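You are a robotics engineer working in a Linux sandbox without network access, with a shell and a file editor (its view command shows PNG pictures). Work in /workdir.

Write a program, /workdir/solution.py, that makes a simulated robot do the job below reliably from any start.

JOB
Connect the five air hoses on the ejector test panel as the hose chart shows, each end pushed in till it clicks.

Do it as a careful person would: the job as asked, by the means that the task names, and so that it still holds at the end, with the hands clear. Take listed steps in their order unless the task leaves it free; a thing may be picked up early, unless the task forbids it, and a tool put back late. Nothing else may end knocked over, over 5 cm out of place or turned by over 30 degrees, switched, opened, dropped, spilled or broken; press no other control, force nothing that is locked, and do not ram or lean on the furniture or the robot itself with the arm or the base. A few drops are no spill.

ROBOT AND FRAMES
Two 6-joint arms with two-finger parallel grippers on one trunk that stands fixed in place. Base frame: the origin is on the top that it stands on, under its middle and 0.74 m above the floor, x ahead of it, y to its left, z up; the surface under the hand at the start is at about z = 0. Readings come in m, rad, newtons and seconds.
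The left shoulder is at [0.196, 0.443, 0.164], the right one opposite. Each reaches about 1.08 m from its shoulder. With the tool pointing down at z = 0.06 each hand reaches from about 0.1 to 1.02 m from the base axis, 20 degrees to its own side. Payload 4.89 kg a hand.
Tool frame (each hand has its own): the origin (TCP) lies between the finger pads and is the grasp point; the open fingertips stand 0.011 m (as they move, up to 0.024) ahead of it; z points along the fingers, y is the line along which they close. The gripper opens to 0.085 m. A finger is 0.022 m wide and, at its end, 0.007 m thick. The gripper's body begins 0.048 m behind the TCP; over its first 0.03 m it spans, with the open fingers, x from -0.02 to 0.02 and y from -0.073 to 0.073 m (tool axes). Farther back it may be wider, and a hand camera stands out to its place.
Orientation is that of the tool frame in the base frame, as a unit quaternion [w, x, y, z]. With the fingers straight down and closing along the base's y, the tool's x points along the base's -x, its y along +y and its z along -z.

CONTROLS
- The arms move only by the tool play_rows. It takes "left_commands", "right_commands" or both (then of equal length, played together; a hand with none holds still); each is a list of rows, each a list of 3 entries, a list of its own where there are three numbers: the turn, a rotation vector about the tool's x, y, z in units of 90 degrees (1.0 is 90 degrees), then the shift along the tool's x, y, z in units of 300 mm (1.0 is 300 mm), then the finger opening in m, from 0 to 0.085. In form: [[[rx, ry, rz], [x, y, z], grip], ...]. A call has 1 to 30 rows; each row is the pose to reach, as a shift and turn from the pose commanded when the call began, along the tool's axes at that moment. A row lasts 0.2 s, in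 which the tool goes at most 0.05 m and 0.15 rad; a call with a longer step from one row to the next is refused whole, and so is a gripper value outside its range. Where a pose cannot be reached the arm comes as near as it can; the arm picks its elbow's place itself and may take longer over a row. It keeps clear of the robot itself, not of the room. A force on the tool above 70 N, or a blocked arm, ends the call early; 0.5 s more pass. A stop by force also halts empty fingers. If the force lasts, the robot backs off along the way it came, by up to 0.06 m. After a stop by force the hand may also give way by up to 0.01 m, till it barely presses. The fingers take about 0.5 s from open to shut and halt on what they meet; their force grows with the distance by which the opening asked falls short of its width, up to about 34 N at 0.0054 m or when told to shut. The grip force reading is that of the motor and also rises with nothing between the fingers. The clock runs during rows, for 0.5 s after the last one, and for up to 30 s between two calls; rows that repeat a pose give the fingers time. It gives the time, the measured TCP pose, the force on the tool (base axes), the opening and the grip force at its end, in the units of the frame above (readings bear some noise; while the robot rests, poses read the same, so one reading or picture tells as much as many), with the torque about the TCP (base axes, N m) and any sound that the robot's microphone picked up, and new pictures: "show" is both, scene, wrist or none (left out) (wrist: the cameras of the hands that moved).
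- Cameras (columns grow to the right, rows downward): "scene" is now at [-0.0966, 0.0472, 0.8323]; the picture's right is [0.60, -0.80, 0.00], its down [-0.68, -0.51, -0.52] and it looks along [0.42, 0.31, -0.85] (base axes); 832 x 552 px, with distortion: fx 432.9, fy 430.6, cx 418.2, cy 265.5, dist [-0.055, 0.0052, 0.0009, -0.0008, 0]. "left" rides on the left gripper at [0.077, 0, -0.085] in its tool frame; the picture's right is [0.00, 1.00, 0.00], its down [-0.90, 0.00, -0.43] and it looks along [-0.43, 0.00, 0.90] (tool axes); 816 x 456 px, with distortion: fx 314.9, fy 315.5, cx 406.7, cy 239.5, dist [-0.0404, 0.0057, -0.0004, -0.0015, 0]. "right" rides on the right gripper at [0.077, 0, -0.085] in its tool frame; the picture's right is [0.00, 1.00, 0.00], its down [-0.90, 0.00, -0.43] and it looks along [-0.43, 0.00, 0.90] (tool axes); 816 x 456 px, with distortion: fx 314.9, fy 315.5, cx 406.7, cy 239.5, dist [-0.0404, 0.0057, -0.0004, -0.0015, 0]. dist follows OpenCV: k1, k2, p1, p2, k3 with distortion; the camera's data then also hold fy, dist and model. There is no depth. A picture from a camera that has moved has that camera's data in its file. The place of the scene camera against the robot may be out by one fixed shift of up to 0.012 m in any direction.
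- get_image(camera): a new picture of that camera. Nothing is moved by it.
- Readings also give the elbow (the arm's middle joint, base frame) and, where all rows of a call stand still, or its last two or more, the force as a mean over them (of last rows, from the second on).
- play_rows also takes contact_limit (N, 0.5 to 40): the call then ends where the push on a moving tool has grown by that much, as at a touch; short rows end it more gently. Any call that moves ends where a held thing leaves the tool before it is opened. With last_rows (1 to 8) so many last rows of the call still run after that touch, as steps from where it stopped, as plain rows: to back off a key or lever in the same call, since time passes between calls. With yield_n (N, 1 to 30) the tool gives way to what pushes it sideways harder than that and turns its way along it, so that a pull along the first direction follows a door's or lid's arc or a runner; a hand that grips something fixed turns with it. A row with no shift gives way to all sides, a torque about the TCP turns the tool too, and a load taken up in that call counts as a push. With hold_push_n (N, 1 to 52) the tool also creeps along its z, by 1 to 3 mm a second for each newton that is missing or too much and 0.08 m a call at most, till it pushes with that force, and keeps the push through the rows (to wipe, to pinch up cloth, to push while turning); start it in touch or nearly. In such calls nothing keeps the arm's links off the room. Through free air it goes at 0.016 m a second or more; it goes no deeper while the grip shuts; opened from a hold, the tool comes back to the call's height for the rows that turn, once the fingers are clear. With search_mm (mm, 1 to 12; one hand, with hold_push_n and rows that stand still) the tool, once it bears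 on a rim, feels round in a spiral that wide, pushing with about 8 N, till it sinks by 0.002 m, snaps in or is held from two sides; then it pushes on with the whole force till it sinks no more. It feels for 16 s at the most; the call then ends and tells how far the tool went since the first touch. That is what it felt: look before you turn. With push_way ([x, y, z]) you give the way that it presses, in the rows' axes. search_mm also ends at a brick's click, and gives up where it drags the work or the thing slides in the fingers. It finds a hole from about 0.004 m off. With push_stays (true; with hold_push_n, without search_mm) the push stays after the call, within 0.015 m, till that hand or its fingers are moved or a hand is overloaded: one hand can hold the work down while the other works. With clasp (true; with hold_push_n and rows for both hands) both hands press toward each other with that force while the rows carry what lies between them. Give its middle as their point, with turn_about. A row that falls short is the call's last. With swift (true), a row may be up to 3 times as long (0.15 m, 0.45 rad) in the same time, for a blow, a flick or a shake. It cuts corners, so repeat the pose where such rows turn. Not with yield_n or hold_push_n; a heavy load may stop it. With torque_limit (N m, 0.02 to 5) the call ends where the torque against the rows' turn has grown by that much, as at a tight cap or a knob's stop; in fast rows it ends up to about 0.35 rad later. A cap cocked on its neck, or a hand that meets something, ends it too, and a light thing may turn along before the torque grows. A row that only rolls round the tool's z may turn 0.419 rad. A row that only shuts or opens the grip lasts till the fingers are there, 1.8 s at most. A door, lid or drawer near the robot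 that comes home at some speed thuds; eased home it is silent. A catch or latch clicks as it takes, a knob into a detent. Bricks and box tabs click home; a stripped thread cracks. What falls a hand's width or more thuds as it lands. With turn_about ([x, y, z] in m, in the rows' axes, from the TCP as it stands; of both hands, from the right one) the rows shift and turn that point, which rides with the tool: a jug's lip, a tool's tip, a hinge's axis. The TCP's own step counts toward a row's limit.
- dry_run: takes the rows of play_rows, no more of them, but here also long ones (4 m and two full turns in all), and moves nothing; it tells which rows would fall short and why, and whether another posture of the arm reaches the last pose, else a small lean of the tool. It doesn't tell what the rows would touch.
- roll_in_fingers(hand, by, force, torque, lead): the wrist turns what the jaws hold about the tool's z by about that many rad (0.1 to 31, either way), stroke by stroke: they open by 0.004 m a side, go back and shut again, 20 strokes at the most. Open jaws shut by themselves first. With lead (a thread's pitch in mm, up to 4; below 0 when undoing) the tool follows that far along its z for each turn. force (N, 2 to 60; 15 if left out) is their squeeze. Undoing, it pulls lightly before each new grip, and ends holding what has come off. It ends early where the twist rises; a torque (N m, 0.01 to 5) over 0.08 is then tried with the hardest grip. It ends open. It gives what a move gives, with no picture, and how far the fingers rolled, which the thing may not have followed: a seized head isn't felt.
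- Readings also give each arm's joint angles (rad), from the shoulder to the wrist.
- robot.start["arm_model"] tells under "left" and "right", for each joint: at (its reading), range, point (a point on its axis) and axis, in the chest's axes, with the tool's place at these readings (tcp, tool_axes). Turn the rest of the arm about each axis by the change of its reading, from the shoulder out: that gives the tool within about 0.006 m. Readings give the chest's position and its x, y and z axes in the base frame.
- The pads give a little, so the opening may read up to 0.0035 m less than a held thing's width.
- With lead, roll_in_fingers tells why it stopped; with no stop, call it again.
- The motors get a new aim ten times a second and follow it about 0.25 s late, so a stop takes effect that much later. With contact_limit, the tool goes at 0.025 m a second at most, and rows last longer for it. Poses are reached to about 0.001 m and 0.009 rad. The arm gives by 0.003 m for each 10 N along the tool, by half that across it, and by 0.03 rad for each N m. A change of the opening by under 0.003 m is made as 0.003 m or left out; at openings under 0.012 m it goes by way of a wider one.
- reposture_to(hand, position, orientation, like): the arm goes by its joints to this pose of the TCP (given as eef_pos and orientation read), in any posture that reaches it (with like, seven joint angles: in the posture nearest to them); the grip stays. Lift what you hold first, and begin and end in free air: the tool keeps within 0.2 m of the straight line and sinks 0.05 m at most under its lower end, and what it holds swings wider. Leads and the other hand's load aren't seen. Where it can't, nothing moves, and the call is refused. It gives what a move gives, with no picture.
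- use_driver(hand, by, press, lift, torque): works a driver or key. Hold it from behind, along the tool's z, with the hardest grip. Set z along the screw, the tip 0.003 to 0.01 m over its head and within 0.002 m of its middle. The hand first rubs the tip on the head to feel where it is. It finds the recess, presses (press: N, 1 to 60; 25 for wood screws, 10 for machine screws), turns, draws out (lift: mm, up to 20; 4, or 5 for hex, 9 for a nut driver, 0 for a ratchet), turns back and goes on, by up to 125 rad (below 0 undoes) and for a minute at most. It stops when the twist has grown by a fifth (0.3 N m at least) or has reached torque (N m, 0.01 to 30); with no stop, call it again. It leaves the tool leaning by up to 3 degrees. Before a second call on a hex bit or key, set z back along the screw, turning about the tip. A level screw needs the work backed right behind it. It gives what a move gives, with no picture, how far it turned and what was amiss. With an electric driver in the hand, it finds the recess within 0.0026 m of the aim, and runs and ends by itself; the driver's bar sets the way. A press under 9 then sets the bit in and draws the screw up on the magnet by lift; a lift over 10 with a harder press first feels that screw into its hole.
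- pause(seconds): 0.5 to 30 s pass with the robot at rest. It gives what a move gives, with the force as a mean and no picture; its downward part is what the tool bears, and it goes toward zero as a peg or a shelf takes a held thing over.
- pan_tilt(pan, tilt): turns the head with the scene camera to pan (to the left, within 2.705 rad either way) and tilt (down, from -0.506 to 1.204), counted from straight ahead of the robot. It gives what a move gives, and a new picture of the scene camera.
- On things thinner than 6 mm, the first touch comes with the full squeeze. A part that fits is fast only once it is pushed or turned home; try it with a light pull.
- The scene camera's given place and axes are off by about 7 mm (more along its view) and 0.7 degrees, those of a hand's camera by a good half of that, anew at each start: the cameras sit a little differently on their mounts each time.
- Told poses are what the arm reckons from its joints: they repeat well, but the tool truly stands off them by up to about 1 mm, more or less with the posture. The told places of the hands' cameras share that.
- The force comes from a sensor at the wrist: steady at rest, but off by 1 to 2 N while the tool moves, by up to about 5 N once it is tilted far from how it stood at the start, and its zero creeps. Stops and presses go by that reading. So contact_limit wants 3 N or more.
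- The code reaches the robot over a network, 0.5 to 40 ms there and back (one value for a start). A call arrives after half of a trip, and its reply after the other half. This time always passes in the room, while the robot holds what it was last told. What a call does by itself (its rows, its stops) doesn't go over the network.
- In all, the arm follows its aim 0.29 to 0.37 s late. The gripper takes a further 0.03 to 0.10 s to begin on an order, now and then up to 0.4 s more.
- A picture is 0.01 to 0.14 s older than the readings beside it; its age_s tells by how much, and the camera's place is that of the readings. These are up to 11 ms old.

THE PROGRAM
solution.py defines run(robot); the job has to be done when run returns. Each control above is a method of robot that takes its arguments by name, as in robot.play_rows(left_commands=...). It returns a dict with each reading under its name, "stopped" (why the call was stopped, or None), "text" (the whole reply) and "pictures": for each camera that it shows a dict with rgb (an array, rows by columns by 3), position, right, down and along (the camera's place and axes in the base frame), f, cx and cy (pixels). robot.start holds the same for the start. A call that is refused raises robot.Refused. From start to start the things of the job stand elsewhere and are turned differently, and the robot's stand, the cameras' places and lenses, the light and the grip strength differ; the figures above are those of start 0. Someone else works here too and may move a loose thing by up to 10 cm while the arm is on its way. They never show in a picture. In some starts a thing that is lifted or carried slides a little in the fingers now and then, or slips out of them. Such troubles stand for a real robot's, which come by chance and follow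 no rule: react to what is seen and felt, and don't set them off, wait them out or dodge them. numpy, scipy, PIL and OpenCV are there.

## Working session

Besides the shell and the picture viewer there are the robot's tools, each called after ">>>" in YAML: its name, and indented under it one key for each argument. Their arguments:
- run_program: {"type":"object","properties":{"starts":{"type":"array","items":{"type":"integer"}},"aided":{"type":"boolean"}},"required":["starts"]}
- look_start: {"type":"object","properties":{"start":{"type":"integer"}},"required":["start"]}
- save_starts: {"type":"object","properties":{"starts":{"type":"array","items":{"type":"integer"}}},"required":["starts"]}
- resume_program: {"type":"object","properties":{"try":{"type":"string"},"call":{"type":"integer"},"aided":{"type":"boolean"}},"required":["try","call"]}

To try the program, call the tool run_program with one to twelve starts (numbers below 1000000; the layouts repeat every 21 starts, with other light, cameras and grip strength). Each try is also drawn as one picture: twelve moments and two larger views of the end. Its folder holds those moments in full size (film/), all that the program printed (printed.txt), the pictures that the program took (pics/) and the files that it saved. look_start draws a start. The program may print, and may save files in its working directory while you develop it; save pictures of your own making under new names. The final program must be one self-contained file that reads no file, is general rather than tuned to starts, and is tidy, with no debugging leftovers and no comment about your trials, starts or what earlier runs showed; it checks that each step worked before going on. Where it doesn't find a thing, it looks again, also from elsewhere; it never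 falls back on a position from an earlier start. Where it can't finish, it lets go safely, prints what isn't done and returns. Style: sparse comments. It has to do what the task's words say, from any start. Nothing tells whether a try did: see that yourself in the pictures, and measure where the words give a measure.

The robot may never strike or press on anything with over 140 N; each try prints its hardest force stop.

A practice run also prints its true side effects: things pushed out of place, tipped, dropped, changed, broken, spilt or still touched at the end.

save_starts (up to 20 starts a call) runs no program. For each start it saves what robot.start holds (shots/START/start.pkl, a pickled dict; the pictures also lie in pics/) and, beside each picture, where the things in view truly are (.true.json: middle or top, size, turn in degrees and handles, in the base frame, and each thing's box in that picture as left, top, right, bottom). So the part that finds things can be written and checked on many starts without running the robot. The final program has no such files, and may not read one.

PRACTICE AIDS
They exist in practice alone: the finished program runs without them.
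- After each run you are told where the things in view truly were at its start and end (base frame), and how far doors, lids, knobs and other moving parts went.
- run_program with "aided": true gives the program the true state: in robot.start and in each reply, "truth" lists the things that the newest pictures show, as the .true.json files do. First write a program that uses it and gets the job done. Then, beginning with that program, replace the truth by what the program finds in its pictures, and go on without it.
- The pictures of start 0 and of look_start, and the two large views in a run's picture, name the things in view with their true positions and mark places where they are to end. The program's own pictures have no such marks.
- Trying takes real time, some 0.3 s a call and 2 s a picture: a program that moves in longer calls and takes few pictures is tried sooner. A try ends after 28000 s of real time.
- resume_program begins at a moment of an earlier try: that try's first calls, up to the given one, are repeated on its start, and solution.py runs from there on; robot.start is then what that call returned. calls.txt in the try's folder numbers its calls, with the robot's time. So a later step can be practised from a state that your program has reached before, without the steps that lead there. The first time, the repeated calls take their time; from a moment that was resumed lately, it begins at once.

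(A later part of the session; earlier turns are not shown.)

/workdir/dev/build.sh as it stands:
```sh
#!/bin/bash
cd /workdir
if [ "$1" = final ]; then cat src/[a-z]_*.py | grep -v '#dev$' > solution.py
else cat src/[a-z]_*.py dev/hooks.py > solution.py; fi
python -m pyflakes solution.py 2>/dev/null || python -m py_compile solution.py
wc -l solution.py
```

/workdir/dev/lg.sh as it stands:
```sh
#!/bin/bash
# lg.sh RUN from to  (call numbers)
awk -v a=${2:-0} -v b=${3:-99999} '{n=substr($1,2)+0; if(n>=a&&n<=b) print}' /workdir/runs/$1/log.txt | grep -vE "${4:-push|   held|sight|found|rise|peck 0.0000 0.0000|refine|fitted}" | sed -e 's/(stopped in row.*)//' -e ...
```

```bash
cd /workdir; sed -n 331,700p src/f_job.py; cat dev/hooks.py; dev/lg.sh 030_start19 | cut -c1-160 | head -50
```

```text
            costs = first_costs(cleared, hose.colour, landings, found[0].hold, np.clip(flop, -1.3, 1.3))
            return min(costs.values(), default=20) + 5 * max(abs(flop) - 1.2, 0)

        grip = min(found, key=lambda grip: grip.cost + outlook(round(azimuth(grip.roll), 3)))
        log('  replug', 'out', np.degrees(out), 'way', np.degrees(azimuth(grip.roll)), 'outlook', outlook(round(azimuth(grip.roll), 3)))  #dev
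        self.rise(HIGH)
        end, views = self.refine(end, grip)
        self.take(end, grip, views)
        arm.room, self.dropped = cleared, True
        self.latched -= set(hose.ports)
        arm.move(arm.aim[0] + 0.02 * UP, step=0.003, loaded=True)
        arm.heard.discard("pop")
        self.plug_first([hose], np.inf)

    def plug_first(self, hoses, bearable):
        """Lifts the held hose clear and plugs the held end in."""
        room, colour = self.room, hoses[0].colour
        if not self.rise(CARRY, contact_limit=6):
            raise Setback(f"the {colour} hose caught on something")
        self.check_grip()
        port, way, out = self.present(colour, self.landings(room, hoses), bearable)
        hose = next(hose for hose in hoses if port in hose.ports)
        self.tried[port].append(out)
        self.seat(hose, port, way, 0.1, hanging_hose(plugged_end(room, port, colour), out))
        self.dropped, self.snags[hose], self.shunned[hose] = False, 0, []

    def landings(self, room, hoses):
        return {port: landing_costs(room, hose, port) + sum(
            2.5 * np.exp(-(wrap(AZIMUTHS - out) / 0.5) ** 2) for out in self.tried[port])
            for hose in hoses for port in hose.ports}

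    def carry_high(self, tip, way=None):
        """Brings the held end upright over tip; with no way given, by the least motion."""
        arm = self.arm
        if way is None:
            q = inverse(*upright(self.hold, tip, AZIMUTHS))
            free = self.room.clearance(q, 0.014) > 0.005
            way = AZIMUTHS[np.where(free, np.abs(q - arm.joints) @ JOINT_WEIGHTS, np.inf).argmin()]
        arrived = arm.travel(*upright(self.hold, tip, way), CARRY - 0.04, speed=0.7, hold=4)
        self.check_grip()
        return way if arrived else None

    def sight_flop(self, colour, way):
        """How far from straight ahead the held hose hangs; a turn of the hand tells it from the background."""
        arm, belief, home = self.arm, 0 * FLOPS, self.arm.aim
        tip = self.held(colour).centre - TIP * UP
        for pose in (upright(self.hold, tip, way + 0.3), upright(self.hold, tip, way - 0.3)):
            if self.room.clearance(inverse(*pose), 0.014) > 0.003:
                arm.move(*pose, turn=0.06, hold=4)
                scores = flop_scores(arm.look(), self.held(colour))
                belief = (scores - ((FLOPS[:, None] - FLOPS) / 0.5) ** 2).max(1)
                arm.move(*home, turn=0.06, hold=4)
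                break
        belief = belief + flop_scores(arm.look(), self.held(colour))
        log('   held', versus(self.held(colour)), true_flop(self, colour, way), 'belief', belief.max())  #dev
        return FLOPS[belief.argmax()]

    def present(self, colour, landings, bearable):
        """Holds a first end over the port, and in the way, from which its hose falls best."""
        spot, choice = self.room.place(TURNING_PLACE), None
        way = self.carry_high(spot)
        for tries_left in (3, 2, 1, 0):
            if way is None:
                break
            flop = self.sight_flop(colour, way)
            costs = first_costs(self.room, colour, landings, self.hold, flop)
            best = min(costs, key=costs.get, default=None)
            log('  flop', np.degrees(flop), 'now', choice, costs.get(choice), 'best', best, costs.get(best))  #dev
            if best is None or (choice and costs[best] > bearable):
                break
            if choice in costs and costs[choice] < (costs[best] + 0.6 if tries_left else bearable):
                return choice[0], way, way + np.pi + flop
            if choice:
                self.carry_high(spot)
            choice = best
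            self.carry_high(spot, AZIMUTHS[choice[1]])
            way = self.carry_high(self.room.port(choice[0]) * [1, 1, 0] + (CARRY - 0.04) * UP, AZIMUTHS[choice[1]])
        raise Setback(f"held by this end, the {colour} hose would fall out of reach")

    def follow_hose(self, hose, port):
        """Looks at the hose in a port from more and more sides; gives its other end and the views."""
        root = plugged_end(self.room, port, hose.colour)
        ring = root.centre * [1, 1, 0] + circle(0.17, 12) + 0.03 * UP
        views, expected = [], self.room.hoses[hose]
        for points, distance in ((np.vstack([expected[::6], expected[-1] + circle(0.04, 6) - 0.03 * UP]), 0.3),
                                 (ring, 0.4), (ring[:7], 0.33), (ring[6:], 0.33)):
            views = views[-3:] + self.survey(points, distance)
            if len(views) < 3:
                continue
            points, end, share = trace(views, root, self.room)
            log('  traced', share, end.centre, end.axis, versus(end))  #dev
            if share > 0.9 and (judge(views, end) > 0.3).sum() >= 2:
                self.room.hoses[hose] = points
                fitted, shares = fit_end(views, fit_end(views, end)[0])
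                log('  fitted', shares, versus(fitted))  #dev
                return fitted if sorted(shares)[-2] > 0.65 else end, views
        raise Setback(f"the hose in {port} could not be followed to its other end")

    def second_end(self, hose, first):
        """Plugs in the free end of a hose that sits in first."""
        arm, room, port = self.arm, self.room, fellow(hose, first)
        room.plugged.pop(port, None)
        end, views = self.follow_hose(hose, first)
        own, lying = room.hoses[hose], lying_hoses(views, room)
        carries = {lean: Carry(room, hose, first, lean) for lean in LEANS}

        def planned(end):
            hoses = [clutter(lying, end), own[norm(own - end.centre) > 0.05], *carries[LEANS[0]].hoses]
            plan = plan_second(room, end, carries, hoses, self.shunned[hose])
            log('  plan second', plan and plan[0], 'out', np.degrees(azimuth(end.centre - room.port(first))), norm((end.centre - room.port(first))[:2]))  #dev
            if plan is None or plan[0] > 6 + 1.5 * self.setbacks[hose]:
                self.snags[hose] += 1
                raise Setback(f"the free end of the hose in {first} cannot be brought to {port}")
            return plan[1:]

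        def slack():
            log('      carry', arm.pose[0], arm.force - self.unloaded, norm(arm.force - self.unloaded))  #dev
            return norm(arm.force - self.unloaded) < 5 and self.holding() and "pop" not in arm.heard

        end, views = self.refine(end, planned(end)[0])
        grip, path = planned(end)
        self.shunned[hose].append(grip.roll)
        self.take(end, grip, views)
        if not arm.follow(path, 5, slack):
            self.check_grip()
            raise Setback(f"the {hose.colour} hose caught on something")
        way = azimuth(path[-1][1][:, 0])
        self.seat(hose, port, way, 0.05, seated_arch(room, hose))
        arm.room = room.with_hose(room.hoses[hose])
        end, _ = self.follow_hose(hose, port)
        log('  arc', 1000 * (end.centre - plugged_end(room, first, hose.colour).centre))  #dev

    def seat(self, hose, port, way, height, line):
        """Lowers the held end from height over a port, pushes it in and lets go; the hose then lies along line."""
        arm, colour, views = self.arm, hose.colour, []
        for above in (height, 0.018):
            arm.move(*upright(self.hold, self.room.port(port) + above * UP, way), step=0.012, hold=2)
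            self.check_grip()
            views.append(arm.look())
            log('   held', versus(self.held(colour)), true_flop(self, colour, way))  #dev
            self.hold = sight_hold(views[-1], self.hold, colour)
        mouth = sight_port(views, self.room.port(port))
        self.mouth = mouth; log('  seat', port, 'way', np.degrees(way), 'mouth-port', 1000 * (mouth - self.room.port(port)))  #dev
        p, R = upright(self.hold, mouth, way)
        arm.heard.discard("snap")
        trail = list(arm.trail)
        for ahead, aside in PECKS:
            log('    peck', ahead, aside)  #dev
            if self.push(p + ahead * heading(way) + aside * R[:, 1], R):
                break
            arm.move(np.r_[arm.pose[0][:2], max(arm.pose[0][2], p[2]) + 0.003], R, loaded=True)
            arm.trail = list(trail)
        else:
            raise Setback(f"the {colour} end did not find the bore of {port}")
        self.room.plugged[port], self.room.hoses[hose] = colour, line
        if not self.clicked():
            self.rock()
        if not self.clicked():
            self.push_by_shoulder(mouth, R)
        self.let_go(retreat(way, azimuth(line[len(line) // 2] - mouth)))
        if not self.clicked():
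            raise Setback(f"the {colour} end did not click in {port}")
        self.latched.add(port)
        print(f"the {colour} end clicked in {port}")

    def clicked(self):
        return "snap" in self.arm.heard

    def push(self, p, R):
        """Steps the held end down through the pose p, giving way sideways; False if it misses the bore."""
        arm = self.arm
        arm.move(p + 0.0025 * UP, R, step=0.006, hold=2)
        arm.settle(p + 0.0025 * UP, R)
        zero, force, touch, inside = arm.force, np.zeros(3), None, False
        while force[2] < 28 and arm.pose[0][2] > p[2] - HOME_DEPTH - 0.003 and not self.clicked():
            step = 0.001 if inside else 0.0013
            arm.play([(arm.aim[0] + 0.00017 * force * [1, 1, 0] - step * UP, R)], hold=2, loaded=True)
            force, moved = arm.force - zero, arm.pose[0] - p
            log('     push', 1000 * moved, force, arm.heard)  #dev
            self.check_grip()
            if inside or self.clicked():
                continue
            if norm(moved[:2]) > 0.0035 or (force[2] < 5 and moved[2] < (touch[0] - 0.003 if touch else -0.006)):
                return False
            if touch is None and force[2] > 2.5:
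                touch = (moved[2], force[2])
            elif touch and force[2] > max(8.5, touch[1] + 4):
                inside = touch[0] - moved[2] > 0.00012 * (force[2] - touch[1])
                if not inside:
                    return False
        return inside or self.clicked()

    def rock(self):
        """Leans the pushed end to and fro about its tip, as it may have turned in the fingers."""
        arm = self.arm
        p, R = arm.aim
        tip = p + R @ (self.hold.centre + TIP * held_axis(self.hold))
        for angle in (-0.08, 0.08, -0.16, 0.16, 0.0):
            turn = rotation(angle * R[:, 1])
            pose = (tip + turn @ (p - tip), turn @ R)
            if not self.clicked() and self.room.clearance(inverse(pose[0] + 0.008 * UP, pose[1]), 0.014) > -0.004:
                arm.move(*pose, turn=0.04, hold=2, loaded=True)
                log('     rock', angle, arm.force, arm.heard)  #dev

    def push_by_shoulder(self, mouth, R):
        """Takes the hose just behind the sleeve, which gives a firmer push than friction."""
        arm, hold = self.arm, self.hold
        p = arm.pose[0]
        edge = (FINGERTIP - hold.centre[2]) / np.cos(hold.lean) + 0.0048 * np.tan(hold.lean)
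        height = mouth[2] - 0.004 + TIP - (R @ hold.centre)[2] + edge - REAR + 0.001
        arm.play([(p, R)], hold=1, loaded=True)
        arm.play([], grip=0.022, hold=1)
        arm.move(np.r_[p[:2], height], step=0.01, hold=1)
        arm.play([], grip=0, hold=3)
        zero, force = arm.force, np.zeros(3)
        while force[2] < 34 and arm.pose[0][2] > height - 0.012 and arm.width > 0.004 and not self.clicked():
            arm.play([(arm.aim[0] - 0.0015 * UP, R)], hold=2, loaded=True)
            force = arm.force - zero
            log('     shoulder', 1000 * (arm.pose[0] - np.r_[p[:2], height]), force, arm.width, arm.heard)  #dev
        middle = arm.aim[0]
        for shift in circle(0.0025, 6):
            if force[2] > 15 and not self.clicked():
                arm.play([(middle + shift, R)], hold=2, loaded=True)
                log('     wiggle', 1000 * (arm.pose[0] - np.r_[p[:2], height]), arm.force - zero, arm.width, arm.heard)  #dev

    def let_go(self, shifts):
        arm = self.arm
        p, R = arm.pose
        arm.play([(p, R)], hold=1, loaded=True)
        arm.play([], grip=LOOSE - 0.002, hold=2)
        arm.play(chain([(p + shift, R) for shift in (0 * UP, *shifts)], 0.008, 0.1), hold=1)
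        self.standoff = None
        self.rise(HIGH)

    def recover(self):
        """Takes what the hand holds back to where it came from, and lets go."""
        arm = self.arm
        arm.aim = arm.pose
        if arm.grip == 0:
            if arm.trail and (arm.width < 0.003 or not arm.follow(arm.trail[::-1], 10)):
                self.standoff = None
            arm.play([], grip=LOOSE + 0.006, hold=3)
        if self.standoff:
            arm.follow([self.standoff], 15)
        self.standoff = None
        self.rise(HIGH)
        arm.play([], grip=LOOSE)

    def inspect(self):
        """Looks at the ends that were plugged in, and forgets those that are not home."""
        room, popped = self.room, "pop" in self.arm.heard
        self.arm.heard.clear()
        plugs = {port: plugged_end(room, port, colour) for port, colour in room.plugged.items()}
        for distance in (0.26, 0.32, 0.22) if plugs else ():
            views = self.survey(np.array([end.centre + s * UP for end in plugs.values() for s in (-0.009, 0.02)]),
                                distance, 4)
            count = len(self.latched)
            for port, end in plugs.items():
                empty = any(find_bore(view, room.port(port), 0.001) is not None for view in views)
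                fitted, shares = fit_end(views, end)
                seen = sum(share > 0.65 for share in shares) >= 2
                log('  inspect', port, empty, seen, 1000 * (fitted.centre - end.centre), np.round(shares, 2))  #dev
                if empty and not seen:
                    room.plugged.pop(port, None)
                if (empty and not seen) or (popped and seen and fitted.centre[2] > end.centre[2] + 0.0025):
                    self.latched.discard(port)
            if not popped or len(self.latched) < count:
                break
        for hose in self.hoses:
            if not set(hose.ports) & set(room.plugged):
                room.hoses.pop(hose, None)

    def undone(self):
        return [hose for hose in self.hoses if not set(hose.ports) <= self.latched]

    def work(self):
        for _ in range(MOST_STEPS):
            todo = [hose for hose in self.undone() if self.setbacks[hose] < SETBACKS_PER_HOSE]
            if not todo:
                break
            begun = [(port not in self.latched, hose, port) for hose in todo for port in hose.ports
                     if port in self.room.plugged]
            loose, hose, port = min(begun) if begun else (None, next_hoses(self.room, todo)[0], None)
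            log('STEP', hose, port, self.snags[hose])  #dev
            try:
                if not begun:
                    self.first_end(next_hoses(self.room, todo))
                elif loose or self.snags[hose] > 1:
                    self.replug(hose, port)
                else:
                    self.second_end(hose, port)
                if "pop" in self.arm.heard or not self.undone():
                    self.inspect()
            except (Setback, self.robot.Refused) as setback:
                print(setback)
                log('SETBACK', setback); DEV['setbacks'] = DEV.get('setbacks', 0) + 1  #dev
                if DEV['setbacks'] > 7: return  #dev
                self.setbacks[hose] += 1
                self.snags[hose] += 1
                self.recover()
                if "pop" in self.arm.heard or self.setbacks[hose] > 2:
                    self.inspect()

    def finish(self):
        self.recover()
        self.arm.travel(*forward(LEFT_REST), HIGH)
        for hose in self.undone():
            print(f"not done: the {hose.colour} hose from {hose.ports[0]} to {hose.ports[1]}")
        if self.hoses and not self.undone():
            print("all five hoses are connected")


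def run(robot):
    job = Job(robot)
    try:
        job.park_right_arm()
        job.locate_panel()
        job.study_chart()
        job.arm.play([], grip=LOOSE)
        job.work()
    except (Setback, robot.Refused) as setback:
        print(f"not done: {setback}")
    job.finish()
    log('DONE', len(job.latched), 'setbacks', DEV.get('setbacks', 0))  #dev


# ---- dev hooks
import pickle, time, traceback
np.set_printoptions(precision=4, suppress=True, linewidth=200)
DEV = {'n': 0, 'truth': [], 'calls': 0, 't': 0.0}
def fmt(x):
    if isinstance(x, (float, np.floating)): return f'{x:.4f}'
    if isinstance(x, (list, tuple)): return '(' + ', '.join(fmt(v) for v in x) + ')'
    return str(x)
def log(*a):
    with open('log.txt', 'a') as f: print(f"[{DEV['calls']} {DEV['t']:.0f}s p{DEV['n']}]", *[fmt(x) for x in a], file=f)
_listen = Arm.listen
def listen(self, reply):
    DEV['calls'] += 1; DEV['t'] = reply['time_s']
    _listen(self, reply)
    keys = ('time_s', 'left_', 'right_', 'chest', 'head', 'left joints', 'right joints')
    odd = [l for l in reply['text'].split('\n') if l.strip() and not l.startswith(keys)]
    odd = [l for l in odd if not l.startswith('stopped')]
    if odd or reply['stopped']: log('      !!', str(reply['stopped'])[:45], odd, self.pose[0], 'F', self.force, 'M', np.array(reply['left_moment']))
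    if DEV.get('scene') and self.grip == 0 and 'push' not in [f.name for f in traceback.extract_stack()]:
        pic = self.robot.get_image(camera='scene')['pictures']['scene']['rgb']
        cv2.imwrite(f"s_{DEV['calls']:03d}.png", pic[:, :, ::-1])
        pic = self.robot.get_image(camera='left')['pictures']['left']['rgb']
        cv2.imwrite(f"w_{DEV['calls']:03d}.png", pic[:, :, ::-1])
        log('      at', self.pose[0], 'F', self.force, 'M', np.array(reply['left_moment']), 'q', np.degrees(self.joints).round())
Arm.listen = listen
def look(self):
    r = self.robot.get_image(camera='left')
    DEV['n'] += 1; DEV['calls'] += 1
    pic = dict(r['pictures']['left'])
    DEV['truth'] = [t for t in r.get('truth') or [] if t['name'].endswith('hose end')] + DEV['truth'][:0]
    DEV.setdefault('recent', []).append(DEV['truth'])
    small = dict(pic); small['rgb'] = cv2.imencode('.png', pic['rgb'])[1]
    pickle.dump(dict(pic=small, pose=self.pose, width=self.width, truth=r.get('truth'), mount=self.mount, origin=self.room.origin, yaw=self.room.yaw,
                     limit=self.room.swing_limit, plugged=dict(self.room.plugged), latched=set(DEV["job"].latched), hoses={tuple(k): v for k, v in self.room.hoses.items()}, joints=self.joints, hold=tuple(DEV['job'].hold or ())), open(f"v_{DEV['n']:03d}.pkl", 'wb'))
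    return View(pic, self.mount, self.pose, self.width)
Arm.look = look
_init = Job.__init__
def init(self, robot):
    _init(self, robot); DEV['job'] = self
Job.__init__ = init
def truths(colour, n=3):
    return [t for ts in DEV.get('recent', [])[::-1][:n] for t in ts if t['name'].startswith(colour)]
def versus(end):
    ts = [t for t in truths(end.colour) if norm(np.array(t['centre']) - end.centre) < 0.03]
    if not ts: return 'no truth'
    t = ts[0]
    return f"err {np.round(1000 * (end.centre - t['centre']), 1)} yaw {np.degrees(azimuth(end.axis)):.0f}/{t.get('yaw')} tilt {np.degrees(np.arccos(-end.axis[2])):.1f}/{t.get('tilt')}"
def true_flop(job, colour, way):
    c = job.held(colour).centre
    out = []
    for t in truths(colour, 1):
        d = np.array(t['centre']) - c
        if 0.03 < norm(d) < 0.26: out.append(f"true flop {np.degrees(wrap(azimuth(d) - way - np.pi)):.0f} reach {norm(d[:2]):.3f} dz {d[2]:.3f}")
    return out
[0 0s p0] STEP (black, (P, AIR)) None 0
[24 853s p11]   grip 3.7915 [0.4272 0.5759 0.0292] lean 0.9600 depth 0.0057 skew -0.4000 roll [0.0598 0.0195 0.998 ] back [0.0598 0.0195 0.998 ]
[26 857s p12]   standoff [0.4394 0.5754 0.0073] [ 0.9503  0.3069 -0.0515] (0.5741, 0.9245, 0.9259) err [ 0.4 -1.6  0.3] yaw 18/-74.0 tilt 87.1/87
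[30 863s p12]   closed 0.0133 43.2000 [-1.57 -0.41  1.05] [0.     0.     0.0002]
[30 863s p12]   hold ([0.0004 0.     0.0255], 0.9594)
[39 893s p15]   flop 62.0000 now None None best (P, 24) 1.8479
[45 907s p17]   flop 50.0000 now (P, 24) 2.7259 best (P, 25) 2.0171
[52 919s p19]   flop 50.0000 now (P, 25) 2.0171 best (P, 25) 2.0171
[56 925s p21]   seat P way 70.0000 mouth-port [0. 0. 0.]
[70 942s p21]       !! None (heard: snap) [0.3773 0.3736 0.0848] F [-1.62  1.04 11.18] M [-0.12 -0.16  0.32]
[74 948s p21] STEP (black, (P, AIR)) P 0
[80 957s p24]   traced 1.0000 [0.4589 0.2057 0.0139] [ 0.2464 -0.3953 -0.8849] err [-3.1  0.7 -2.1] yaw -58/107.0 tilt 27.8/31
[80 957s p24]   plan second 1.7832 out -58.1165 0.1718
[84 966s p26]   plan second 1.7140 out -57.8549 0.1739
[84 966s p26]   grip 0.0214 [0.4533 0.2006 0.0376] lean 0.6100 depth 0.0095 skew 0.0000 roll [-0.2908 -0.8884  0.3552] back [-0.2908 -0.8884  0.3552]
[86 969s p27]   standoff [0.4618 0.2045 0.0151] [ 0.2644 -0.4527 -0.8516] (0.7963, 1.0000, 0.1455) err [-0.2 -0.5 -0.9] yaw -60/107.0 tilt 31.6/31
[86 969s p27]   standoff alone [0.4626 0.2077 0.0127] [ 0.2788 -0.3702 -0.8861] 1.0000 err [ 0.6  2.7 -3.3] yaw -53/107.0 tilt 27.6/31
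[89 974s p27]   closed 0.0130 43.0000 [-0.88 -0.97  0.66] [0. 0. 0.]
[89 974s p27]   hold ([0.0001 0.     0.0228], 0.6097)
[91 977s p28]       carry [0.4486 0.2421 0.08  ] [ 0.19 -0.5  -0.07] 0.5394
[92 981s p28]       carry [0.437  0.2894 0.1224] [ 0.59  0.2  -0.27] 0.6790
[93 983s p28]       carry [0.459  0.3315 0.1214] [ 0.99 -0.3   0.43] 1.1203
[94 986s p28]       carry [0.4575 0.3797 0.1219] [0.79 0.7  0.73] 1.2834
[95 988s p28]       carry [0.4436 0.4095 0.1216] [0.19 0.4  0.73] 0.8538
[96 990s p28]       carry [0.4049 0.4394 0.1215] [0.69 0.6  0.13] 0.9236
[100 994s p30]   seat AIR way 10.0000 mouth-port [ 0.4178  0.3176 -0.5023]
[115 1012s p30]       !! None (heard: snap) [0.4061 0.4395 0.0928] F [ 1.42  0.39 10.14] M [-0.03 -0.07  0.09]
[125 1027s p33]   traced 1.0000 [0.3691 0.3538 0.0643] [ 0.039   0.012  -0.9992] err [ 0.1  0.8 -5.7] yaw 17/-41.0 tilt 2.3/4
[125 1027s p33]   arc [-0.298   2.1754 -5.7626]
[133 1050s p37]   inspect 2B False False [-0.1375  0.9226 -0.2064] [0.23 0.79 0.43 0.62]
[133 1050s p37]   inspect RIGHT BACK False False [-1.8362  0.9799 -1.3275] [0.87 0.52 0.6  0.5 ]
[133 1050s p37]   inspect LEFT BACK False False [-1.6953  0.4348 -2.2201] [0.6  1.   0.06 0.46]
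[133 1050s p37]   inspect 1B False True [ 1.4776  1.146  -0.3743] [1.   0.15 0.98 0.75]
[133 1050s p37]   inspect RIGHT OUT False True [-0.9057  0.2247 -2.6152] [0.96 0.46 0.87 0.35]
[133 1050s p37]   inspect 2A False True [ 0.5715  1.0186 -0.7894] [0.69 0.28 0.92 0.59]
[133 1050s p37]   inspect 1A False True [ 0.0746 -0.0487 -1.4676] [0.49 0.4  0.71 1.  ]
[133 1050s p37]   inspect LEFT OUT False True [-0.6517  0.857  -1.0116] [0.96 0.88 0.08 0.69]
[133 1050s p37]   inspect P False True [-0.7026  1.4914 -0.6264] [0.9  0.58 0.86 0.26]
[133 1050s p37]   inspect AIR False True [ 1.4377  1.1324 -3.9731] [0.59 0.8  0.56 1.  ]
```

```bash
cd /workdir; dev/build.sh
```

```text
1847 solution.py
```

>>> run_program:
  starts: [120,125,105,106,107,108,109,110]
  aided: true

```text
start 120: the program ran to its end; ended at 1549 s after 818 calls; force stops 0; side effects: none; picture: runs/031_start120/film.png
truly, at the start (base frame, m): black hose middle [0.22, 0.78, 0.004]; black hose end middle [0.087, 0.769, 0.006], turned -86.0 degrees; black hose end middle [0.352, 0.805, 0.007], turned -79.0 degrees; blue hose middle [0.226, 0.697, 0.004]; blue hose end middle [0.092, 0.709, 0.006], turned -94.0 degrees; blue hose end middle [0.36, 0.691, 0.006], turned -94.0 degrees; yellow hose middle [0.313, 0.77, 0.007]; yellow hose end middle [0.198, 0.839, 0.007], turned -116.0 degrees; yellow hose end middle [0.426, 0.696, 0.007], turned -125.0 degrees; blue hose middle [0.205, 0.162, 0.004]; blue hose end middle [0.079, 0.208, 0.006], turned -109.0 degrees; blue hose end middle [0.334, 0.122, 0.006], turned -109.0 degrees; yellow hose middle [0.268, 0.204, 0.004]; yellow hose end middle [0.134, 0.205, 0.007], turned -89.0 degrees; yellow hose end middle [0.403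, 0.208, 0.007], turned -89.0 degrees; yellow cloth middle [0.294, -0.137, 0.021], its own corners [[0.333, -0.096, 0.055], [0.243, -0.061, 0.03], [0.244, -0.195, 0.005], [0.332, -0.23, 0.014]], 29% lying open
truly, at the end (base frame, m): black hose middle [0.339, 0.493, 0.144]; black hose end middle [0.321, 0.452, 0.069], turned -9.0 degrees; black hose end middle [0.343, 0.538, 0.074], turned 18.0 degrees; blue hose middle [0.301, 0.528, 0.117]; blue hose end middle [0.272, 0.476, 0.07], turned -38.0 degrees; blue hose end middle [0.294, 0.59, 0.065], turned -11.0 degrees; yellow hose middle [0.226, 0.534, 0.137]; yellow hose end middle [0.221, 0.477, 0.07], turned 86.0 degrees; yellow hose end middle [0.224, 0.588, 0.064], turned 18.0 degrees; blue hose middle [0.282, 0.375, 0.136]; blue hose end middle [0.294, 0.317, 0.063], turned -35.0 degrees; blue hose end middle [0.271, 0.429, 0.069], turned -133.0 degrees; yellow hose middle [0.22, 0.376, 0.137]; yellow hose end middle [0.221, 0.428, 0.07], turned 63.0 degrees; yellow hose end middle [0.224, 0.318, 0.063], turned 141.0 degrees; yellow cloth middle [0.294, -0.137, 0.021], its own corners [[0.333, -0.096, 0.055], [0.243, -0.061, 0.03], [0.244, -0.195, 0.005], [0.332, -0.23, 0.014]], 29% lying open
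the yellow end clicked in LEFT BACK
the yellow end clicked in 1B
held by this end, the blue hose would fall out of reach
the blue end clicked in 1A
the free end of the hose in 1A cannot be brought to LEFT OUT
the blue end clicked in 1A
the blue end clicked in LEFT OUT
the black end clicked in AIR
the black end clicked in P
the yellow end clicked in RIGHT BACK
the free end of the hose in RIGHT BACK cannot be brought to 2B
the yellow end clicked in RIGHT BACK
the yellow end clicked in 2B
the blue end clicked in RIGHT OUT
the free end of the hose in RIGHT OUT cannot be brought to 2A
the blue end clicked in RIGHT OUT
the blue end clicked in 2A
all five hoses are connected

start 125: the program ran to its end; ended at 918 s after 486 calls; force stops 0; side effects: none; picture: runs/031_start125/film.png
truly, at the start (base frame, m): black hose middle [0.4, 0.782, 0.004]; black hose end middle [0.267, 0.799, 0.007], turned -96.0 degrees; black hose end middle [0.534, 0.771, 0.007], turned -96.0 degrees; blue hose middle [0.26, 0.657, 0.007]; blue hose end middle [0.39, 0.621, 0.012], turned -107.0 degrees; yellow hose middle [0.361, 0.713, 0.004]; yellow hose end middle [0.23, 0.744, 0.006], turned -100.0 degrees; yellow hose end middle [0.491, 0.68, 0.006], turned -107.0 degrees; blue hose middle [0.361, 0.138, 0.004]; blue hose end middle [0.229, 0.162, 0.006], turned -99.0 degrees; blue hose end middle [0.494, 0.12, 0.006], turned -99.0 degrees; yellow hose middle [0.306, 0.231, 0.004]; yellow hose end middle [0.438, 0.254, 0.007], turned -81.0 degrees; hose chart middle [0.597, 0.435, 0.133], turned -90.0 degrees; yellow cloth middle [0.294, -0.137, 0.021], its own corners [[0.333, -0.096, 0.055], [0.243, -0.061, 0.03], [0.244, -0.195, 0.005], [0.333, -0.23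, 0.014]], 29% lying open; laundry tray middle [0.226, -0.205, 0.015], turned -90.0 degrees
truly, at the end (base frame, m): black hose end middle [0.534, 0.771, 0.007], turned -96.0 degrees; yellow hose middle [0.251, 0.505, 0.062]; yellow hose end middle [0.36, 0.501, 0.018], turned -85.0 degrees; yellow hose end middle [0.22, 0.477, 0.07], turned 32.0 degrees; blue hose middle [0.361, 0.138, 0.004]; blue hose end middle [0.229, 0.162, 0.006], turned -99.0 degrees; blue hose end middle [0.494, 0.12, 0.006], turned -99.0 degrees; yellow hose middle [0.306, 0.231, 0.004]; yellow hose end middle [0.173, 0.213, 0.007], turned -81.0 degrees; yellow hose end middle [0.438, 0.254, 0.007], turned -81.0 degrees; yellow cloth middle [0.294, -0.137, 0.021], its own corners [[0.333, -0.096, 0.055], [0.243, -0.061, 0.03], [0.244, -0.195, 0.005], [0.333, -0.23, 0.014]], 29% lying open; hose chart middle [0.597, 0.435, 0.133], turned -90.0 degrees; laundry tray middle [0.226, -0.205, 0.015], turned -90.0 degrees
the yellow end clicked in LEFT BACK
the yellow hose caught on something
the free end of the hose in LEFT BACK cannot be brought to 1B
the yellow end clicked in LEFT BACK
the free end of the hose in LEFT BACK cannot be brought to 1B
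the yellow end clicked in LEFT BACK
the free end of the hose in LEFT BACK cannot be brought to 1B
the yellow end clicked in 1B
the hose in 1B could not be followed to its other end
the hose in 1B could not be followed to its other end
the yellow end clicked in 1B
the hose in 1B could not be followed to its other end
the hose in 1B could not be followed to its other end
not done: the blue hose from 1A to LEFT OUT
not done: the blue hose from 2A to RIGHT OUT
not done: the yellow hose from 1B to LEFT BACK
not done: the yellow hose from 2B to RIGHT BACK
not done: the black hose from P to AIR

start 105: the program ran to its end; ended at 1198 s after 659 calls; force stops 0; side effects: none; picture: runs/031_start105/film.png
truly, at the start (base frame, m): black hose middle [0.442, 0.795, 0.004]; black hose end middle [0.309, 0.78, 0.007], turned -82.0 degrees; black hose end middle [0.575, 0.816, 0.007], turned -82.0 degrees; blue hose middle [0.296, 0.665, 0.004]; blue hose end middle [0.429, 0.649, 0.006], turned -98.0 degrees; yellow hose middle [0.45, 0.725, 0.004]; yellow hose end middle [0.316, 0.721, 0.007], turned -87.0 degrees; yellow hose end middle [0.584, 0.735, 0.007], turned -87.0 degrees; blue hose middle [0.377, 0.142, 0.004]; blue hose end middle [0.243, 0.138, 0.006], turned -87.0 degrees; blue hose end middle [0.511, 0.152, 0.006], turned -87.0 degrees; yellow hose middle [0.31, 0.217, 0.004]; yellow hose end middle [0.179, 0.244, 0.007], turned -100.0 degrees; yellow hose end middle [0.443, 0.195, 0.007], turned -100.0 degrees; yellow cloth middle [0.344, -0.137, 0.021], its own corners [[0.382, -0.096, 0.055], [0.292, -0.062, 0.03], [0.294, -0.196, 0.005], [0.382, -0.23, 0.014]], 29% lying open; hose chart middle [0.642, 0.452, 0.133], turned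 -90.0 degrees
truly, at the end (base frame, m): black hose middle [0.387, 0.493, 0.143]; black hose end middle [0.369, 0.453, 0.069], turned 141.0 degrees; black hose end middle [0.394, 0.537, 0.074], turned 33.0 degrees; blue hose middle [0.337, 0.532, 0.136]; blue hose end middle [0.32, 0.476, 0.069], turned -7.0 degrees; blue hose end middle [0.345, 0.588, 0.063], turned -8.0 degrees; yellow hose middle [0.274, 0.534, 0.137]; yellow hose end middle [0.271, 0.476, 0.07], turned 33.0 degrees; yellow hose end middle [0.275, 0.587, 0.063], turned 44.0 degrees; blue hose middle [0.33, 0.374, 0.137]; blue hose end middle [0.32, 0.428, 0.069], turned 94.0 degrees; blue hose end middle [0.344, 0.318, 0.063], turned 162.0 degrees; yellow hose middle [0.277, 0.376, 0.135]; yellow hose end middle [0.274, 0.317, 0.063], turned -26.0 degrees; yellow hose end middle [0.271, 0.429, 0.069], turned -82.0 degrees; yellow cloth middle [0.344, -0.137, 0.021], its own corners [[0.382, -0.096, 0.055], [0.292, -0.062, 0.03], [0.294, -0.196, 0.005], [0.382, -0.23, 0.014]], 29% lying open
the yellow end did not click in 1B
the yellow end clicked in 1B
the yellow end clicked in LEFT BACK
the yellow end clicked in RIGHT BACK
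the yellow end clicked in 2B
the blue end clicked in 1A
the blue end clicked in LEFT OUT
the blue end clicked in RIGHT OUT
the blue end clicked in 2A
the black end clicked in P
the black end clicked in AIR
all five hoses are connected

start 106: the program ran to its end; ended at 1127 s after 585 calls; force stops 0; side effects: none; picture: runs/031_start106/film.png
truly, at the start (base frame, m): black hose middle [0.263, 0.656, 0.005]; black hose end middle [0.151, 0.582, 0.007], turned 123.0 degrees; black hose end middle [0.379, 0.723, 0.008], turned 120.0 degrees; blue hose middle [0.267, 0.654, 0.007]; blue hose end middle [0.158, 0.731, 0.006], turned -126.0 degrees; blue hose end middle [0.386, 0.59, 0.006], turned -117.0 degrees; yellow hose middle [0.343, 0.68, 0.009]; yellow hose end middle [0.214, 0.716, 0.007], turned -110.0 degrees; yellow hose end middle [0.475, 0.655, 0.006], turned -101.0 degrees; blue hose middle [0.499, 0.121, 0.004]; blue hose end middle [0.365, 0.121, 0.006], turned -89.0 degrees; blue hose end middle [0.633, 0.129, 0.006], turned -88.0 degrees; yellow hose middle [0.29, 0.132, 0.004]; yellow hose end middle [0.165, 0.18, 0.007], turned -109.0 degrees; yellow hose end middle [0.417, 0.089, 0.007], turned -109.0 degrees; yellow cloth middle [0.344, -0.187, 0.021], its own corners [[0.382, -0.146, 0.055], [0.292, -0.112, 0.03], [0.294, -0.246, 0.005], [0.382, -0.28, 0.014]], 29% lying open
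truly, at the end (base frame, m): black hose middle [0.262, 0.657, 0.005]; black hose end middle [0.378, 0.725, 0.007], turned 122.0 degrees; blue hose middle [0.267, 0.654, 0.007]; blue hose end middle [0.158, 0.731, 0.006], turned -126.0 degrees; blue hose end middle [0.386, 0.59, 0.006], turned -117.0 degrees; yellow hose middle [0.278, 0.323, 0.136]; yellow hose end middle [0.275, 0.268, 0.063], turned -34.0 degrees; yellow hose end middle [0.27, 0.379, 0.069], turned 42.0 degrees; blue hose middle [0.335, 0.483, 0.136]; blue hose end middle [0.32, 0.426, 0.069], turned 17.0 degrees; blue hose end middle [0.345, 0.537, 0.063], turned -69.0 degrees; yellow hose middle [0.273, 0.482, 0.137]; yellow hose end middle [0.27, 0.426, 0.07], turned 61.0 degrees; yellow cloth middle [0.344, -0.187, 0.021], its own corners [[0.382, -0.146, 0.055], [0.292, -0.112, 0.03], [0.294, -0.246, 0.005], [0.382, -0.28, 0.014]], 29% lying open; laundry tray middle [0.275, -0.255, 0.015], turned -90.0 degrees; hose chart middle [0.642, 0.402, 0.133], turned -90.0 degrees
the yellow end clicked in 2B
the yellow end clicked in RIGHT BACK
the yellow end clicked in 1B
the yellow end clicked in LEFT BACK
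the blue end clicked in 1A
the blue end clicked in LEFT OUT
the blue end is out of reach
the blue end is out of reach
the blue end is out of reach
the blue end is out of reach
the blue end is out of reach
the blue end is out of reach
the blue end is out of reach
the blue end is out of reach
not done: the blue hose from 2A to RIGHT OUT
not done: the black hose from P to AIR

start 107: the program ran to its end; ended at 1007 s after 574 calls; force stops 0; side effects: none; picture: runs/031_start107/film.png
truly, at the start (base frame, m): black hose middle [0.301, 0.689, 0.007]; black hose end middle [0.203, 0.598, 0.007], turned -41.0 degrees; black hose end middle [0.395, 0.786, 0.007], turned -51.0 degrees; blue hose middle [0.444, 0.633, 0.004]; blue hose end middle [0.311, 0.61, 0.006], turned -79.0 degrees; blue hose end middle [0.575, 0.662, 0.006], turned -79.0 degrees; yellow hose middle [0.342, 0.694, 0.004]; yellow hose end middle [0.21, 0.721, 0.007], turned -100.0 degrees; yellow hose end middle [0.474, 0.675, 0.007], turned -99.0 degrees; blue hose middle [0.406, 0.098, 0.004]; blue hose end middle [0.277, 0.136, 0.006], turned -105.0 degrees; blue hose end middle [0.536, 0.067, 0.006], turned -105.0 degrees; yellow hose middle [0.276, 0.198, 0.004]; yellow hose end middle [0.142, 0.199, 0.007], turned -89.0 degrees; yellow hose end middle [0.41, 0.202, 0.007], turned -89.0 degrees; hose chart middle [0.642, 0.402, 0.133], turned -90.0 degrees
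truly, at the end (base frame, m): black hose middle [0.382, 0.447, 0.145]; black hose end middle [0.369, 0.403, 0.07], turned -58.0 degrees; black hose end middle [0.394, 0.487, 0.074], turned -175.0 degrees; blue hose middle [0.33, 0.321, 0.137]; blue hose end middle [0.32, 0.378, 0.069], turned 138.0 degrees; blue hose end middle [0.345, 0.268, 0.063], turned -133.0 degrees; yellow hose middle [0.27, 0.484, 0.136]; yellow hose end middle [0.275, 0.538, 0.063], turned -134.0 degrees; yellow hose end middle [0.27, 0.426, 0.069], turned -176.0 degrees; blue hose middle [0.332, 0.483, 0.137]; blue hose end middle [0.32, 0.426, 0.069], turned 56.0 degrees; blue hose end middle [0.345, 0.537, 0.064], turned -54.0 degrees; yellow hose middle [0.279, 0.321, 0.136]; yellow hose end middle [0.275, 0.267, 0.063], turned -52.0 degrees; yellow hose end middle [0.271, 0.379, 0.069], turned -95.0 degrees; yellow cloth middle [0.344, -0.187, 0.021], its own corners [[0.382, -0.146, 0.055], [0.292, -0.112, 0.03], [0.294, -0.246, 0.005], [0.382, -0.28, 0.014]], 29% lying open
the yellow end clicked in 1B
the yellow end clicked in LEFT BACK
the yellow end clicked in RIGHT BACK
the yellow end clicked in 2B
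the blue end clicked in 2A
the blue end clicked in RIGHT OUT
the blue end clicked in 1A
the blue end clicked in LEFT OUT
the black end clicked in P
the black end clicked in AIR
all five hoses are connected

start 108: the program ran to its end; ended at 1099 s after 605 calls; force stops 0; side effects: none; picture: runs/031_start108/film.png
truly, at the start (base frame, m): black hose middle [0.262, 0.686, 0.005]; black hose end middle [0.13, 0.66, 0.006], turned -79.0 degrees; black hose end middle [0.393, 0.714, 0.007], turned -81.0 degrees; blue hose middle [0.361, 0.635, 0.004]; blue hose end middle [0.227, 0.633, 0.006], turned -88.0 degrees; blue hose end middle [0.495, 0.643, 0.006], turned -88.0 degrees; yellow hose middle [0.362, 0.707, 0.004]; yellow hose end middle [0.229, 0.728, 0.006], turned -100.0 degrees; yellow hose end middle [0.495, 0.7, 0.006], turned -92.0 degrees; blue hose middle [0.285, 0.148, 0.004]; blue hose end middle [0.155, 0.18, 0.006], turned -104.0 degrees; blue hose end middle [0.418, 0.129, 0.006], turned -98.0 degrees; yellow hose middle [0.338, 0.161, 0.007]; yellow hose end middle [0.204, 0.151, 0.007], turned 90.0 degrees; yellow hose end middle [0.472, 0.166, 0.007], turned 93.0 degrees; yellow cloth middle [0.344, -0.187, 0.021], its own corners [[0.382, -0.146, 0.055], [0.292, -0.112, 0.03], [0.294, -0.246, 0.005], [0.382, -0.28, 0.014]], 29% lying open
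truly, at the end (base frame, m): black hose middle [0.385, 0.445, 0.144]; black hose end middle [0.393, 0.488, 0.073], turned -65.0 degrees; black hose end middle [0.37, 0.402, 0.069], turned 107.0 degrees; blue hose middle [0.329, 0.321, 0.137]; blue hose end middle [0.32, 0.378, 0.069], turned 128.0 degrees; blue hose end middle [0.345, 0.268, 0.063], turned -127.0 degrees; yellow hose middle [0.275, 0.322, 0.136]; yellow hose end middle [0.275, 0.267, 0.063], turned 43.0 degrees; yellow hose end middle [0.27, 0.379, 0.069], turned -28.0 degrees; blue hose middle [0.333, 0.482, 0.136]; blue hose end middle [0.344, 0.537, 0.063], turned -4.0 degrees; blue hose end middle [0.321, 0.426, 0.069], turned -149.0 degrees; yellow hose middle [0.274, 0.484, 0.137]; yellow hose end middle [0.275, 0.537, 0.064], turned -108.0 degrees; yellow hose end middle [0.27, 0.426, 0.07], turned 125.0 degrees; yellow cloth middle [0.344, -0.187, 0.021], its own corners [[0.382, -0.146, 0.055], [0.292, -0.112, 0.03], [0.294, -0.246, 0.005], [0.382, -0.28, 0.014]], 29% lying open
the yellow end clicked in 2B
the yellow end clicked in RIGHT BACK
the fingers met something on their way to the yellow end
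the yellow end clicked in 1B
the yellow end clicked in LEFT BACK
the blue end clicked in 2A
the blue end clicked in RIGHT OUT
the blue end clicked in LEFT OUT
the blue end clicked in 1A
the black end clicked in AIR
the black end clicked in P
all five hoses are connected

start 109: the program ran to its end; ended at 1002 s after 555 calls; force stops 0; side effects: none; picture: runs/031_start109/film.png
truly, at the start (base frame, m): black hose middle [0.466, 0.7, 0.004]; black hose end middle [0.339, 0.744, 0.007], turned -108.0 degrees; black hose end middle [0.595, 0.662, 0.007], turned -108.0 degrees; blue hose middle [0.3, 0.664, 0.008]; blue hose end middle [0.421, 0.606, 0.007], turned 66.0 degrees; yellow hose middle [0.312, 0.657, 0.004]; yellow hose end middle [0.445, 0.67, 0.007], turned -86.0 degrees; blue hose middle [0.302, 0.126, 0.004]; blue hose end middle [0.18, 0.182, 0.006], turned -114.0 degrees; blue hose end middle [0.426, 0.075, 0.006], turned -114.0 degrees; yellow hose middle [0.403, 0.15, 0.004]; yellow hose end middle [0.281, 0.205, 0.007], turned -113.0 degrees; yellow hose end middle [0.528, 0.101, 0.007], turned -113.0 degrees; hose chart middle [0.642, 0.402, 0.133], turned -90.0 degrees; yellow cloth middle [0.344, -0.187, 0.021], its own corners [[0.382, -0.146, 0.055], [0.292, -0.112, 0.03], [0.294, -0.246, 0.005], [0.382, -0.28, 0.014]], 29% lying open
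truly, at the end (base frame, m): black hose middle [0.379, 0.443, 0.144]; black hose end middle [0.393, 0.488, 0.073], turned 175.0 degrees; black hose end middle [0.37, 0.402, 0.07], turned -154.0 degrees; blue hose middle [0.331, 0.322, 0.136]; blue hose end middle [0.345, 0.268, 0.064], turned -173.0 degrees; blue hose end middle [0.32, 0.379, 0.069], turned -143.0 degrees; yellow hose middle [0.269, 0.321, 0.137]; yellow hose end middle [0.27, 0.379, 0.069], turned 136.0 degrees; yellow hose end middle [0.275, 0.268, 0.064], turned -153.0 degrees; blue hose middle [0.329, 0.484, 0.136]; blue hose end middle [0.32, 0.426, 0.07], turned 60.0 degrees; blue hose end middle [0.344, 0.538, 0.063], turned -66.0 degrees; yellow hose middle [0.273, 0.482, 0.137]; yellow hose end middle [0.27, 0.426, 0.069], turned 78.0 degrees; yellow hose end middle [0.275, 0.538, 0.063], turned -36.0 degrees; yellow cloth middle [0.344, -0.187, 0.021], its own corners [[0.382, -0.146, 0.055], [0.292, -0.112, 0.03], [0.294, -0.246, 0.005], [0.382, -0.28, 0.014]], 29% lying open
the yellow end clicked in 2B
the yellow end clicked in RIGHT BACK
the yellow end clicked in 1B
the yellow end clicked in LEFT BACK
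the blue end clicked in 2A
the blue end clicked in RIGHT OUT
the blue end clicked in 1A
the blue end clicked in LEFT OUT
the black end clicked in AIR
the black end clicked in P
all five hoses are connected

start 110: the program ran to its end; ended at 1031 s after 566 calls; force stops 0; side effects: none; picture: runs/031_start110/film.png
truly, at the start (base frame, m): black hose middle [0.44, 0.693, 0.004]; black hose end middle [0.306, 0.684, 0.007], turned -86.0 degrees; black hose end middle [0.573, 0.712, 0.006], turned -82.0 degrees; blue hose middle [0.471, 0.576, 0.004]; blue hose end middle [0.337, 0.565, 0.006], turned -84.0 degrees; blue hose end middle [0.604, 0.594, 0.006], turned -84.0 degrees; yellow hose middle [0.296, 0.663, 0.009]; yellow hose end middle [0.169, 0.62, 0.006], turned -71.0 degrees; yellow hose end middle [0.419, 0.716, 0.007], turned -65.0 degrees; blue hose middle [0.252, 0.149, 0.008]; blue hose end middle [0.128, 0.201, 0.006], turned -112.0 degrees; blue hose end middle [0.378, 0.104, 0.007], turned -108.0 degrees; yellow hose middle [0.289, 0.118, 0.004]; yellow hose end middle [0.16, 0.082, 0.007], turned -74.0 degrees; yellow hose end middle [0.417, 0.158, 0.007], turned -74.0 degrees; yellow cloth middle [0.344, -0.237, 0.021], its own corners [[0.382, -0.196, 0.055], [0.292, -0.162, 0.03], [0.294, -0.296, 0.005], [0.382, -0.33, 0.014]], 29% lying open
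truly, at the end (base frame, m): black hose middle [0.378, 0.393, 0.144]; black hose end middle [0.393, 0.438, 0.073], turned 168.0 degrees; black hose end middle [0.37, 0.352, 0.069], turned -158.0 degrees; blue hose middle [0.33, 0.271, 0.137]; blue hose end middle [0.32, 0.329, 0.069], turned 151.0 degrees; blue hose end middle [0.345, 0.218, 0.064], turned -104.0 degrees; yellow hose middle [0.269, 0.271, 0.137]; yellow hose end middle [0.27, 0.328, 0.07], turned 118.0 degrees; yellow hose end middle [0.275, 0.218, 0.063], turned -138.0 degrees; blue hose middle [0.32, 0.421, 0.13]; blue hose end middle [0.344, 0.486, 0.064], turned 6.0 degrees; blue hose end middle [0.321, 0.376, 0.069], turned -84.0 degrees; yellow hose middle [0.263, 0.421, 0.132]; yellow hose end middle [0.274, 0.486, 0.064], turned -6.0 degrees; yellow hose end middle [0.271, 0.376, 0.069], turned -72.0 degrees; yellow cloth middle [0.344, -0.237, 0.021], its own corners [[0.382, -0.196, 0.055], [0.292, -0.162, 0.03], [0.294, -0.296, 0.005], [0.382, -0.33, 0.014]], 29% lying open
the yellow end clicked in 2B
the yellow end clicked in RIGHT BACK
the yellow end clicked in LEFT BACK
the yellow end clicked in 1B
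the blue end clicked in 2A
the blue end clicked in RIGHT OUT
the blue end clicked in LEFT OUT
the blue end clicked in 1A
the black end clicked in AIR
the black end clicked in P
all five hoses are connected
```

```bash
cd /workdir; dev/lg.sh 031_start106 360 480 'push|   held|sight|rise|peck 0.0000 0.0000|fitted|carry' | cut -c1-200 | head -70
```

```text
[365 676s p97]   found [0.383  0.5882 0.0112] [ 0.7793 -0.543   0.3129] err [-3.  -1.8  5.2] yaw -35/-117.0 tilt 108.2/90
[369 684s p99]   refine [0.3862 0.5892 0.0051] [ 0.8895 -0.4567 -0.0138] (0.8889, 0.9636) err [ 0.2 -0.8 -0.9] yaw -27/-117.0 tilt 89.2/90
[369 684s p99] SETBACK the blue end is out of reach
[371 687s p99] STEP (blue, (2A, RIGHT OUT)) None 1
[383 717s p105]   found [0.3858 0.5889 0.0065] [ 0.8889 -0.458   0.    ] err [-0.2 -1.1  0.5] yaw -27/-117.0 tilt 90.0/90
[389 728s p108]   found [0.3822 0.5892 0.0111] [ 0.7853 -0.5402  0.3025] err [-3.8 -0.8  5.1] yaw -35/-117.0 tilt 107.6/90
[393 734s p110]   refine [0.3861 0.5892 0.0056] [ 0.8909 -0.4542  0.0044] (0.9444, 1.0000) err [ 0.1 -0.8 -0.4] yaw -27/-117.0 tilt 90.2/90
[393 734s p110] SETBACK the blue end is out of reach
[395 737s p110] STEP (blue, (2A, RIGHT OUT)) None 2
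[407 767s p116]   found [0.3858 0.5888 0.0065] [ 0.8899 -0.4561  0.    ] err [-0.2 -1.2  0.5] yaw -27/-117.0 tilt 90.0/90
[413 778s p119]   found [0.3826 0.5888 0.0111] [ 0.7801 -0.5451  0.3073] err [-3.4 -1.2  5.1] yaw -35/-117.0 tilt 107.9/90
[417 784s p121]   refine [0.3858 0.589  0.0062] [ 0.8899 -0.4562  0.0003] (1.0000, 0.9636) err [-0.2 -1.   0.2] yaw -27/-117.0 tilt 90.0/90
[417 784s p121] SETBACK the blue end is out of reach
[427 801s p125]   inspect 2B False True [-0.1341  0.4758  0.1004] [1.   0.8  0.94 1.  ]
[427 801s p125]   inspect RIGHT BACK False True [ 0.1898 -0.1292 -0.4521] [0.71 0.65 1.   0.96]
[427 801s p125]   inspect 1B False True [ 0.2267 -0.5605  0.3656] [0.67 1.   0.9  0.98]
[427 801s p125]   inspect LEFT BACK False True [-0.2698  0.1586 -0.059 ] [0.61 0.86 0.67 0.92]
[427 801s p125]   inspect 1A False True [ 0.0098 -0.1361 -0.3201] [0.92 0.92 0.94 0.98]
[427 801s p125]   inspect LEFT OUT False True [ 0.0241 -0.279  -0.3449] [0.91 0.73 0.96 0.94]
[427 801s p125] STEP (blue, (2A, RIGHT OUT)) None 3
[440 835s p131]   found [0.3854 0.5886 0.0065] [ 0.887  -0.4618  0.    ] err [-0.6 -1.4  0.5] yaw -28/-117.0 tilt 90.0/90
[446 845s p134]   found [0.3831 0.5883 0.0111] [ 0.7792 -0.5496  0.3012] err [-2.9 -1.7  5.1] yaw -35/-117.0 tilt 107.5/90
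[450 854s p136]   refine [0.3863 0.5889 0.005 ] [ 0.8896 -0.4565  0.0099] (0.8889, 1.0000) err [ 0.3 -1.1 -1. ] yaw -27/-117.0 tilt 90.6/90
[450 854s p136] SETBACK the blue end is out of reach
[460 870s p140]   inspect 2B False True [-0.2179  0.5658 -0.0557] [1.   0.8  0.96 1.  ]
[460 870s p140]   inspect RIGHT BACK False True [ 0.1056  0.0186 -0.3894] [0.73 0.54 1.   0.96]
[460 870s p140]   inspect 1B False True [ 0.1665 -0.4667 -0.1713] [0.86 1.   0.79 0.98]
[460 870s p140]   inspect LEFT BACK False True [-0.2871  0.2375 -0.3561] [0.61 0.69 0.84 0.98]
[460 870s p140]   inspect 1A False True [-0.1072 -0.0367 -0.621 ] [0.86 0.84 0.96 0.98]
[460 870s p140]   inspect LEFT OUT False True [-0.0662 -0.0793 -0.3578] [0.89 0.86 0.94 0.92]
[460 870s p140] STEP (blue, (2A, RIGHT OUT)) None 4
[473 904s p146]   found [0.3855 0.5888 0.0065] [ 0.886  -0.4637  0.    ] err [-0.5 -1.2  0.5] yaw -28/-117.0 tilt 90.0/90
[479 914s p149]   found [0.3831 0.5882 0.0112] [ 0.7796 -0.5433  0.3115] err [-2.9 -1.8  5.2] yaw -35/-117.0 tilt 108.1/90
```

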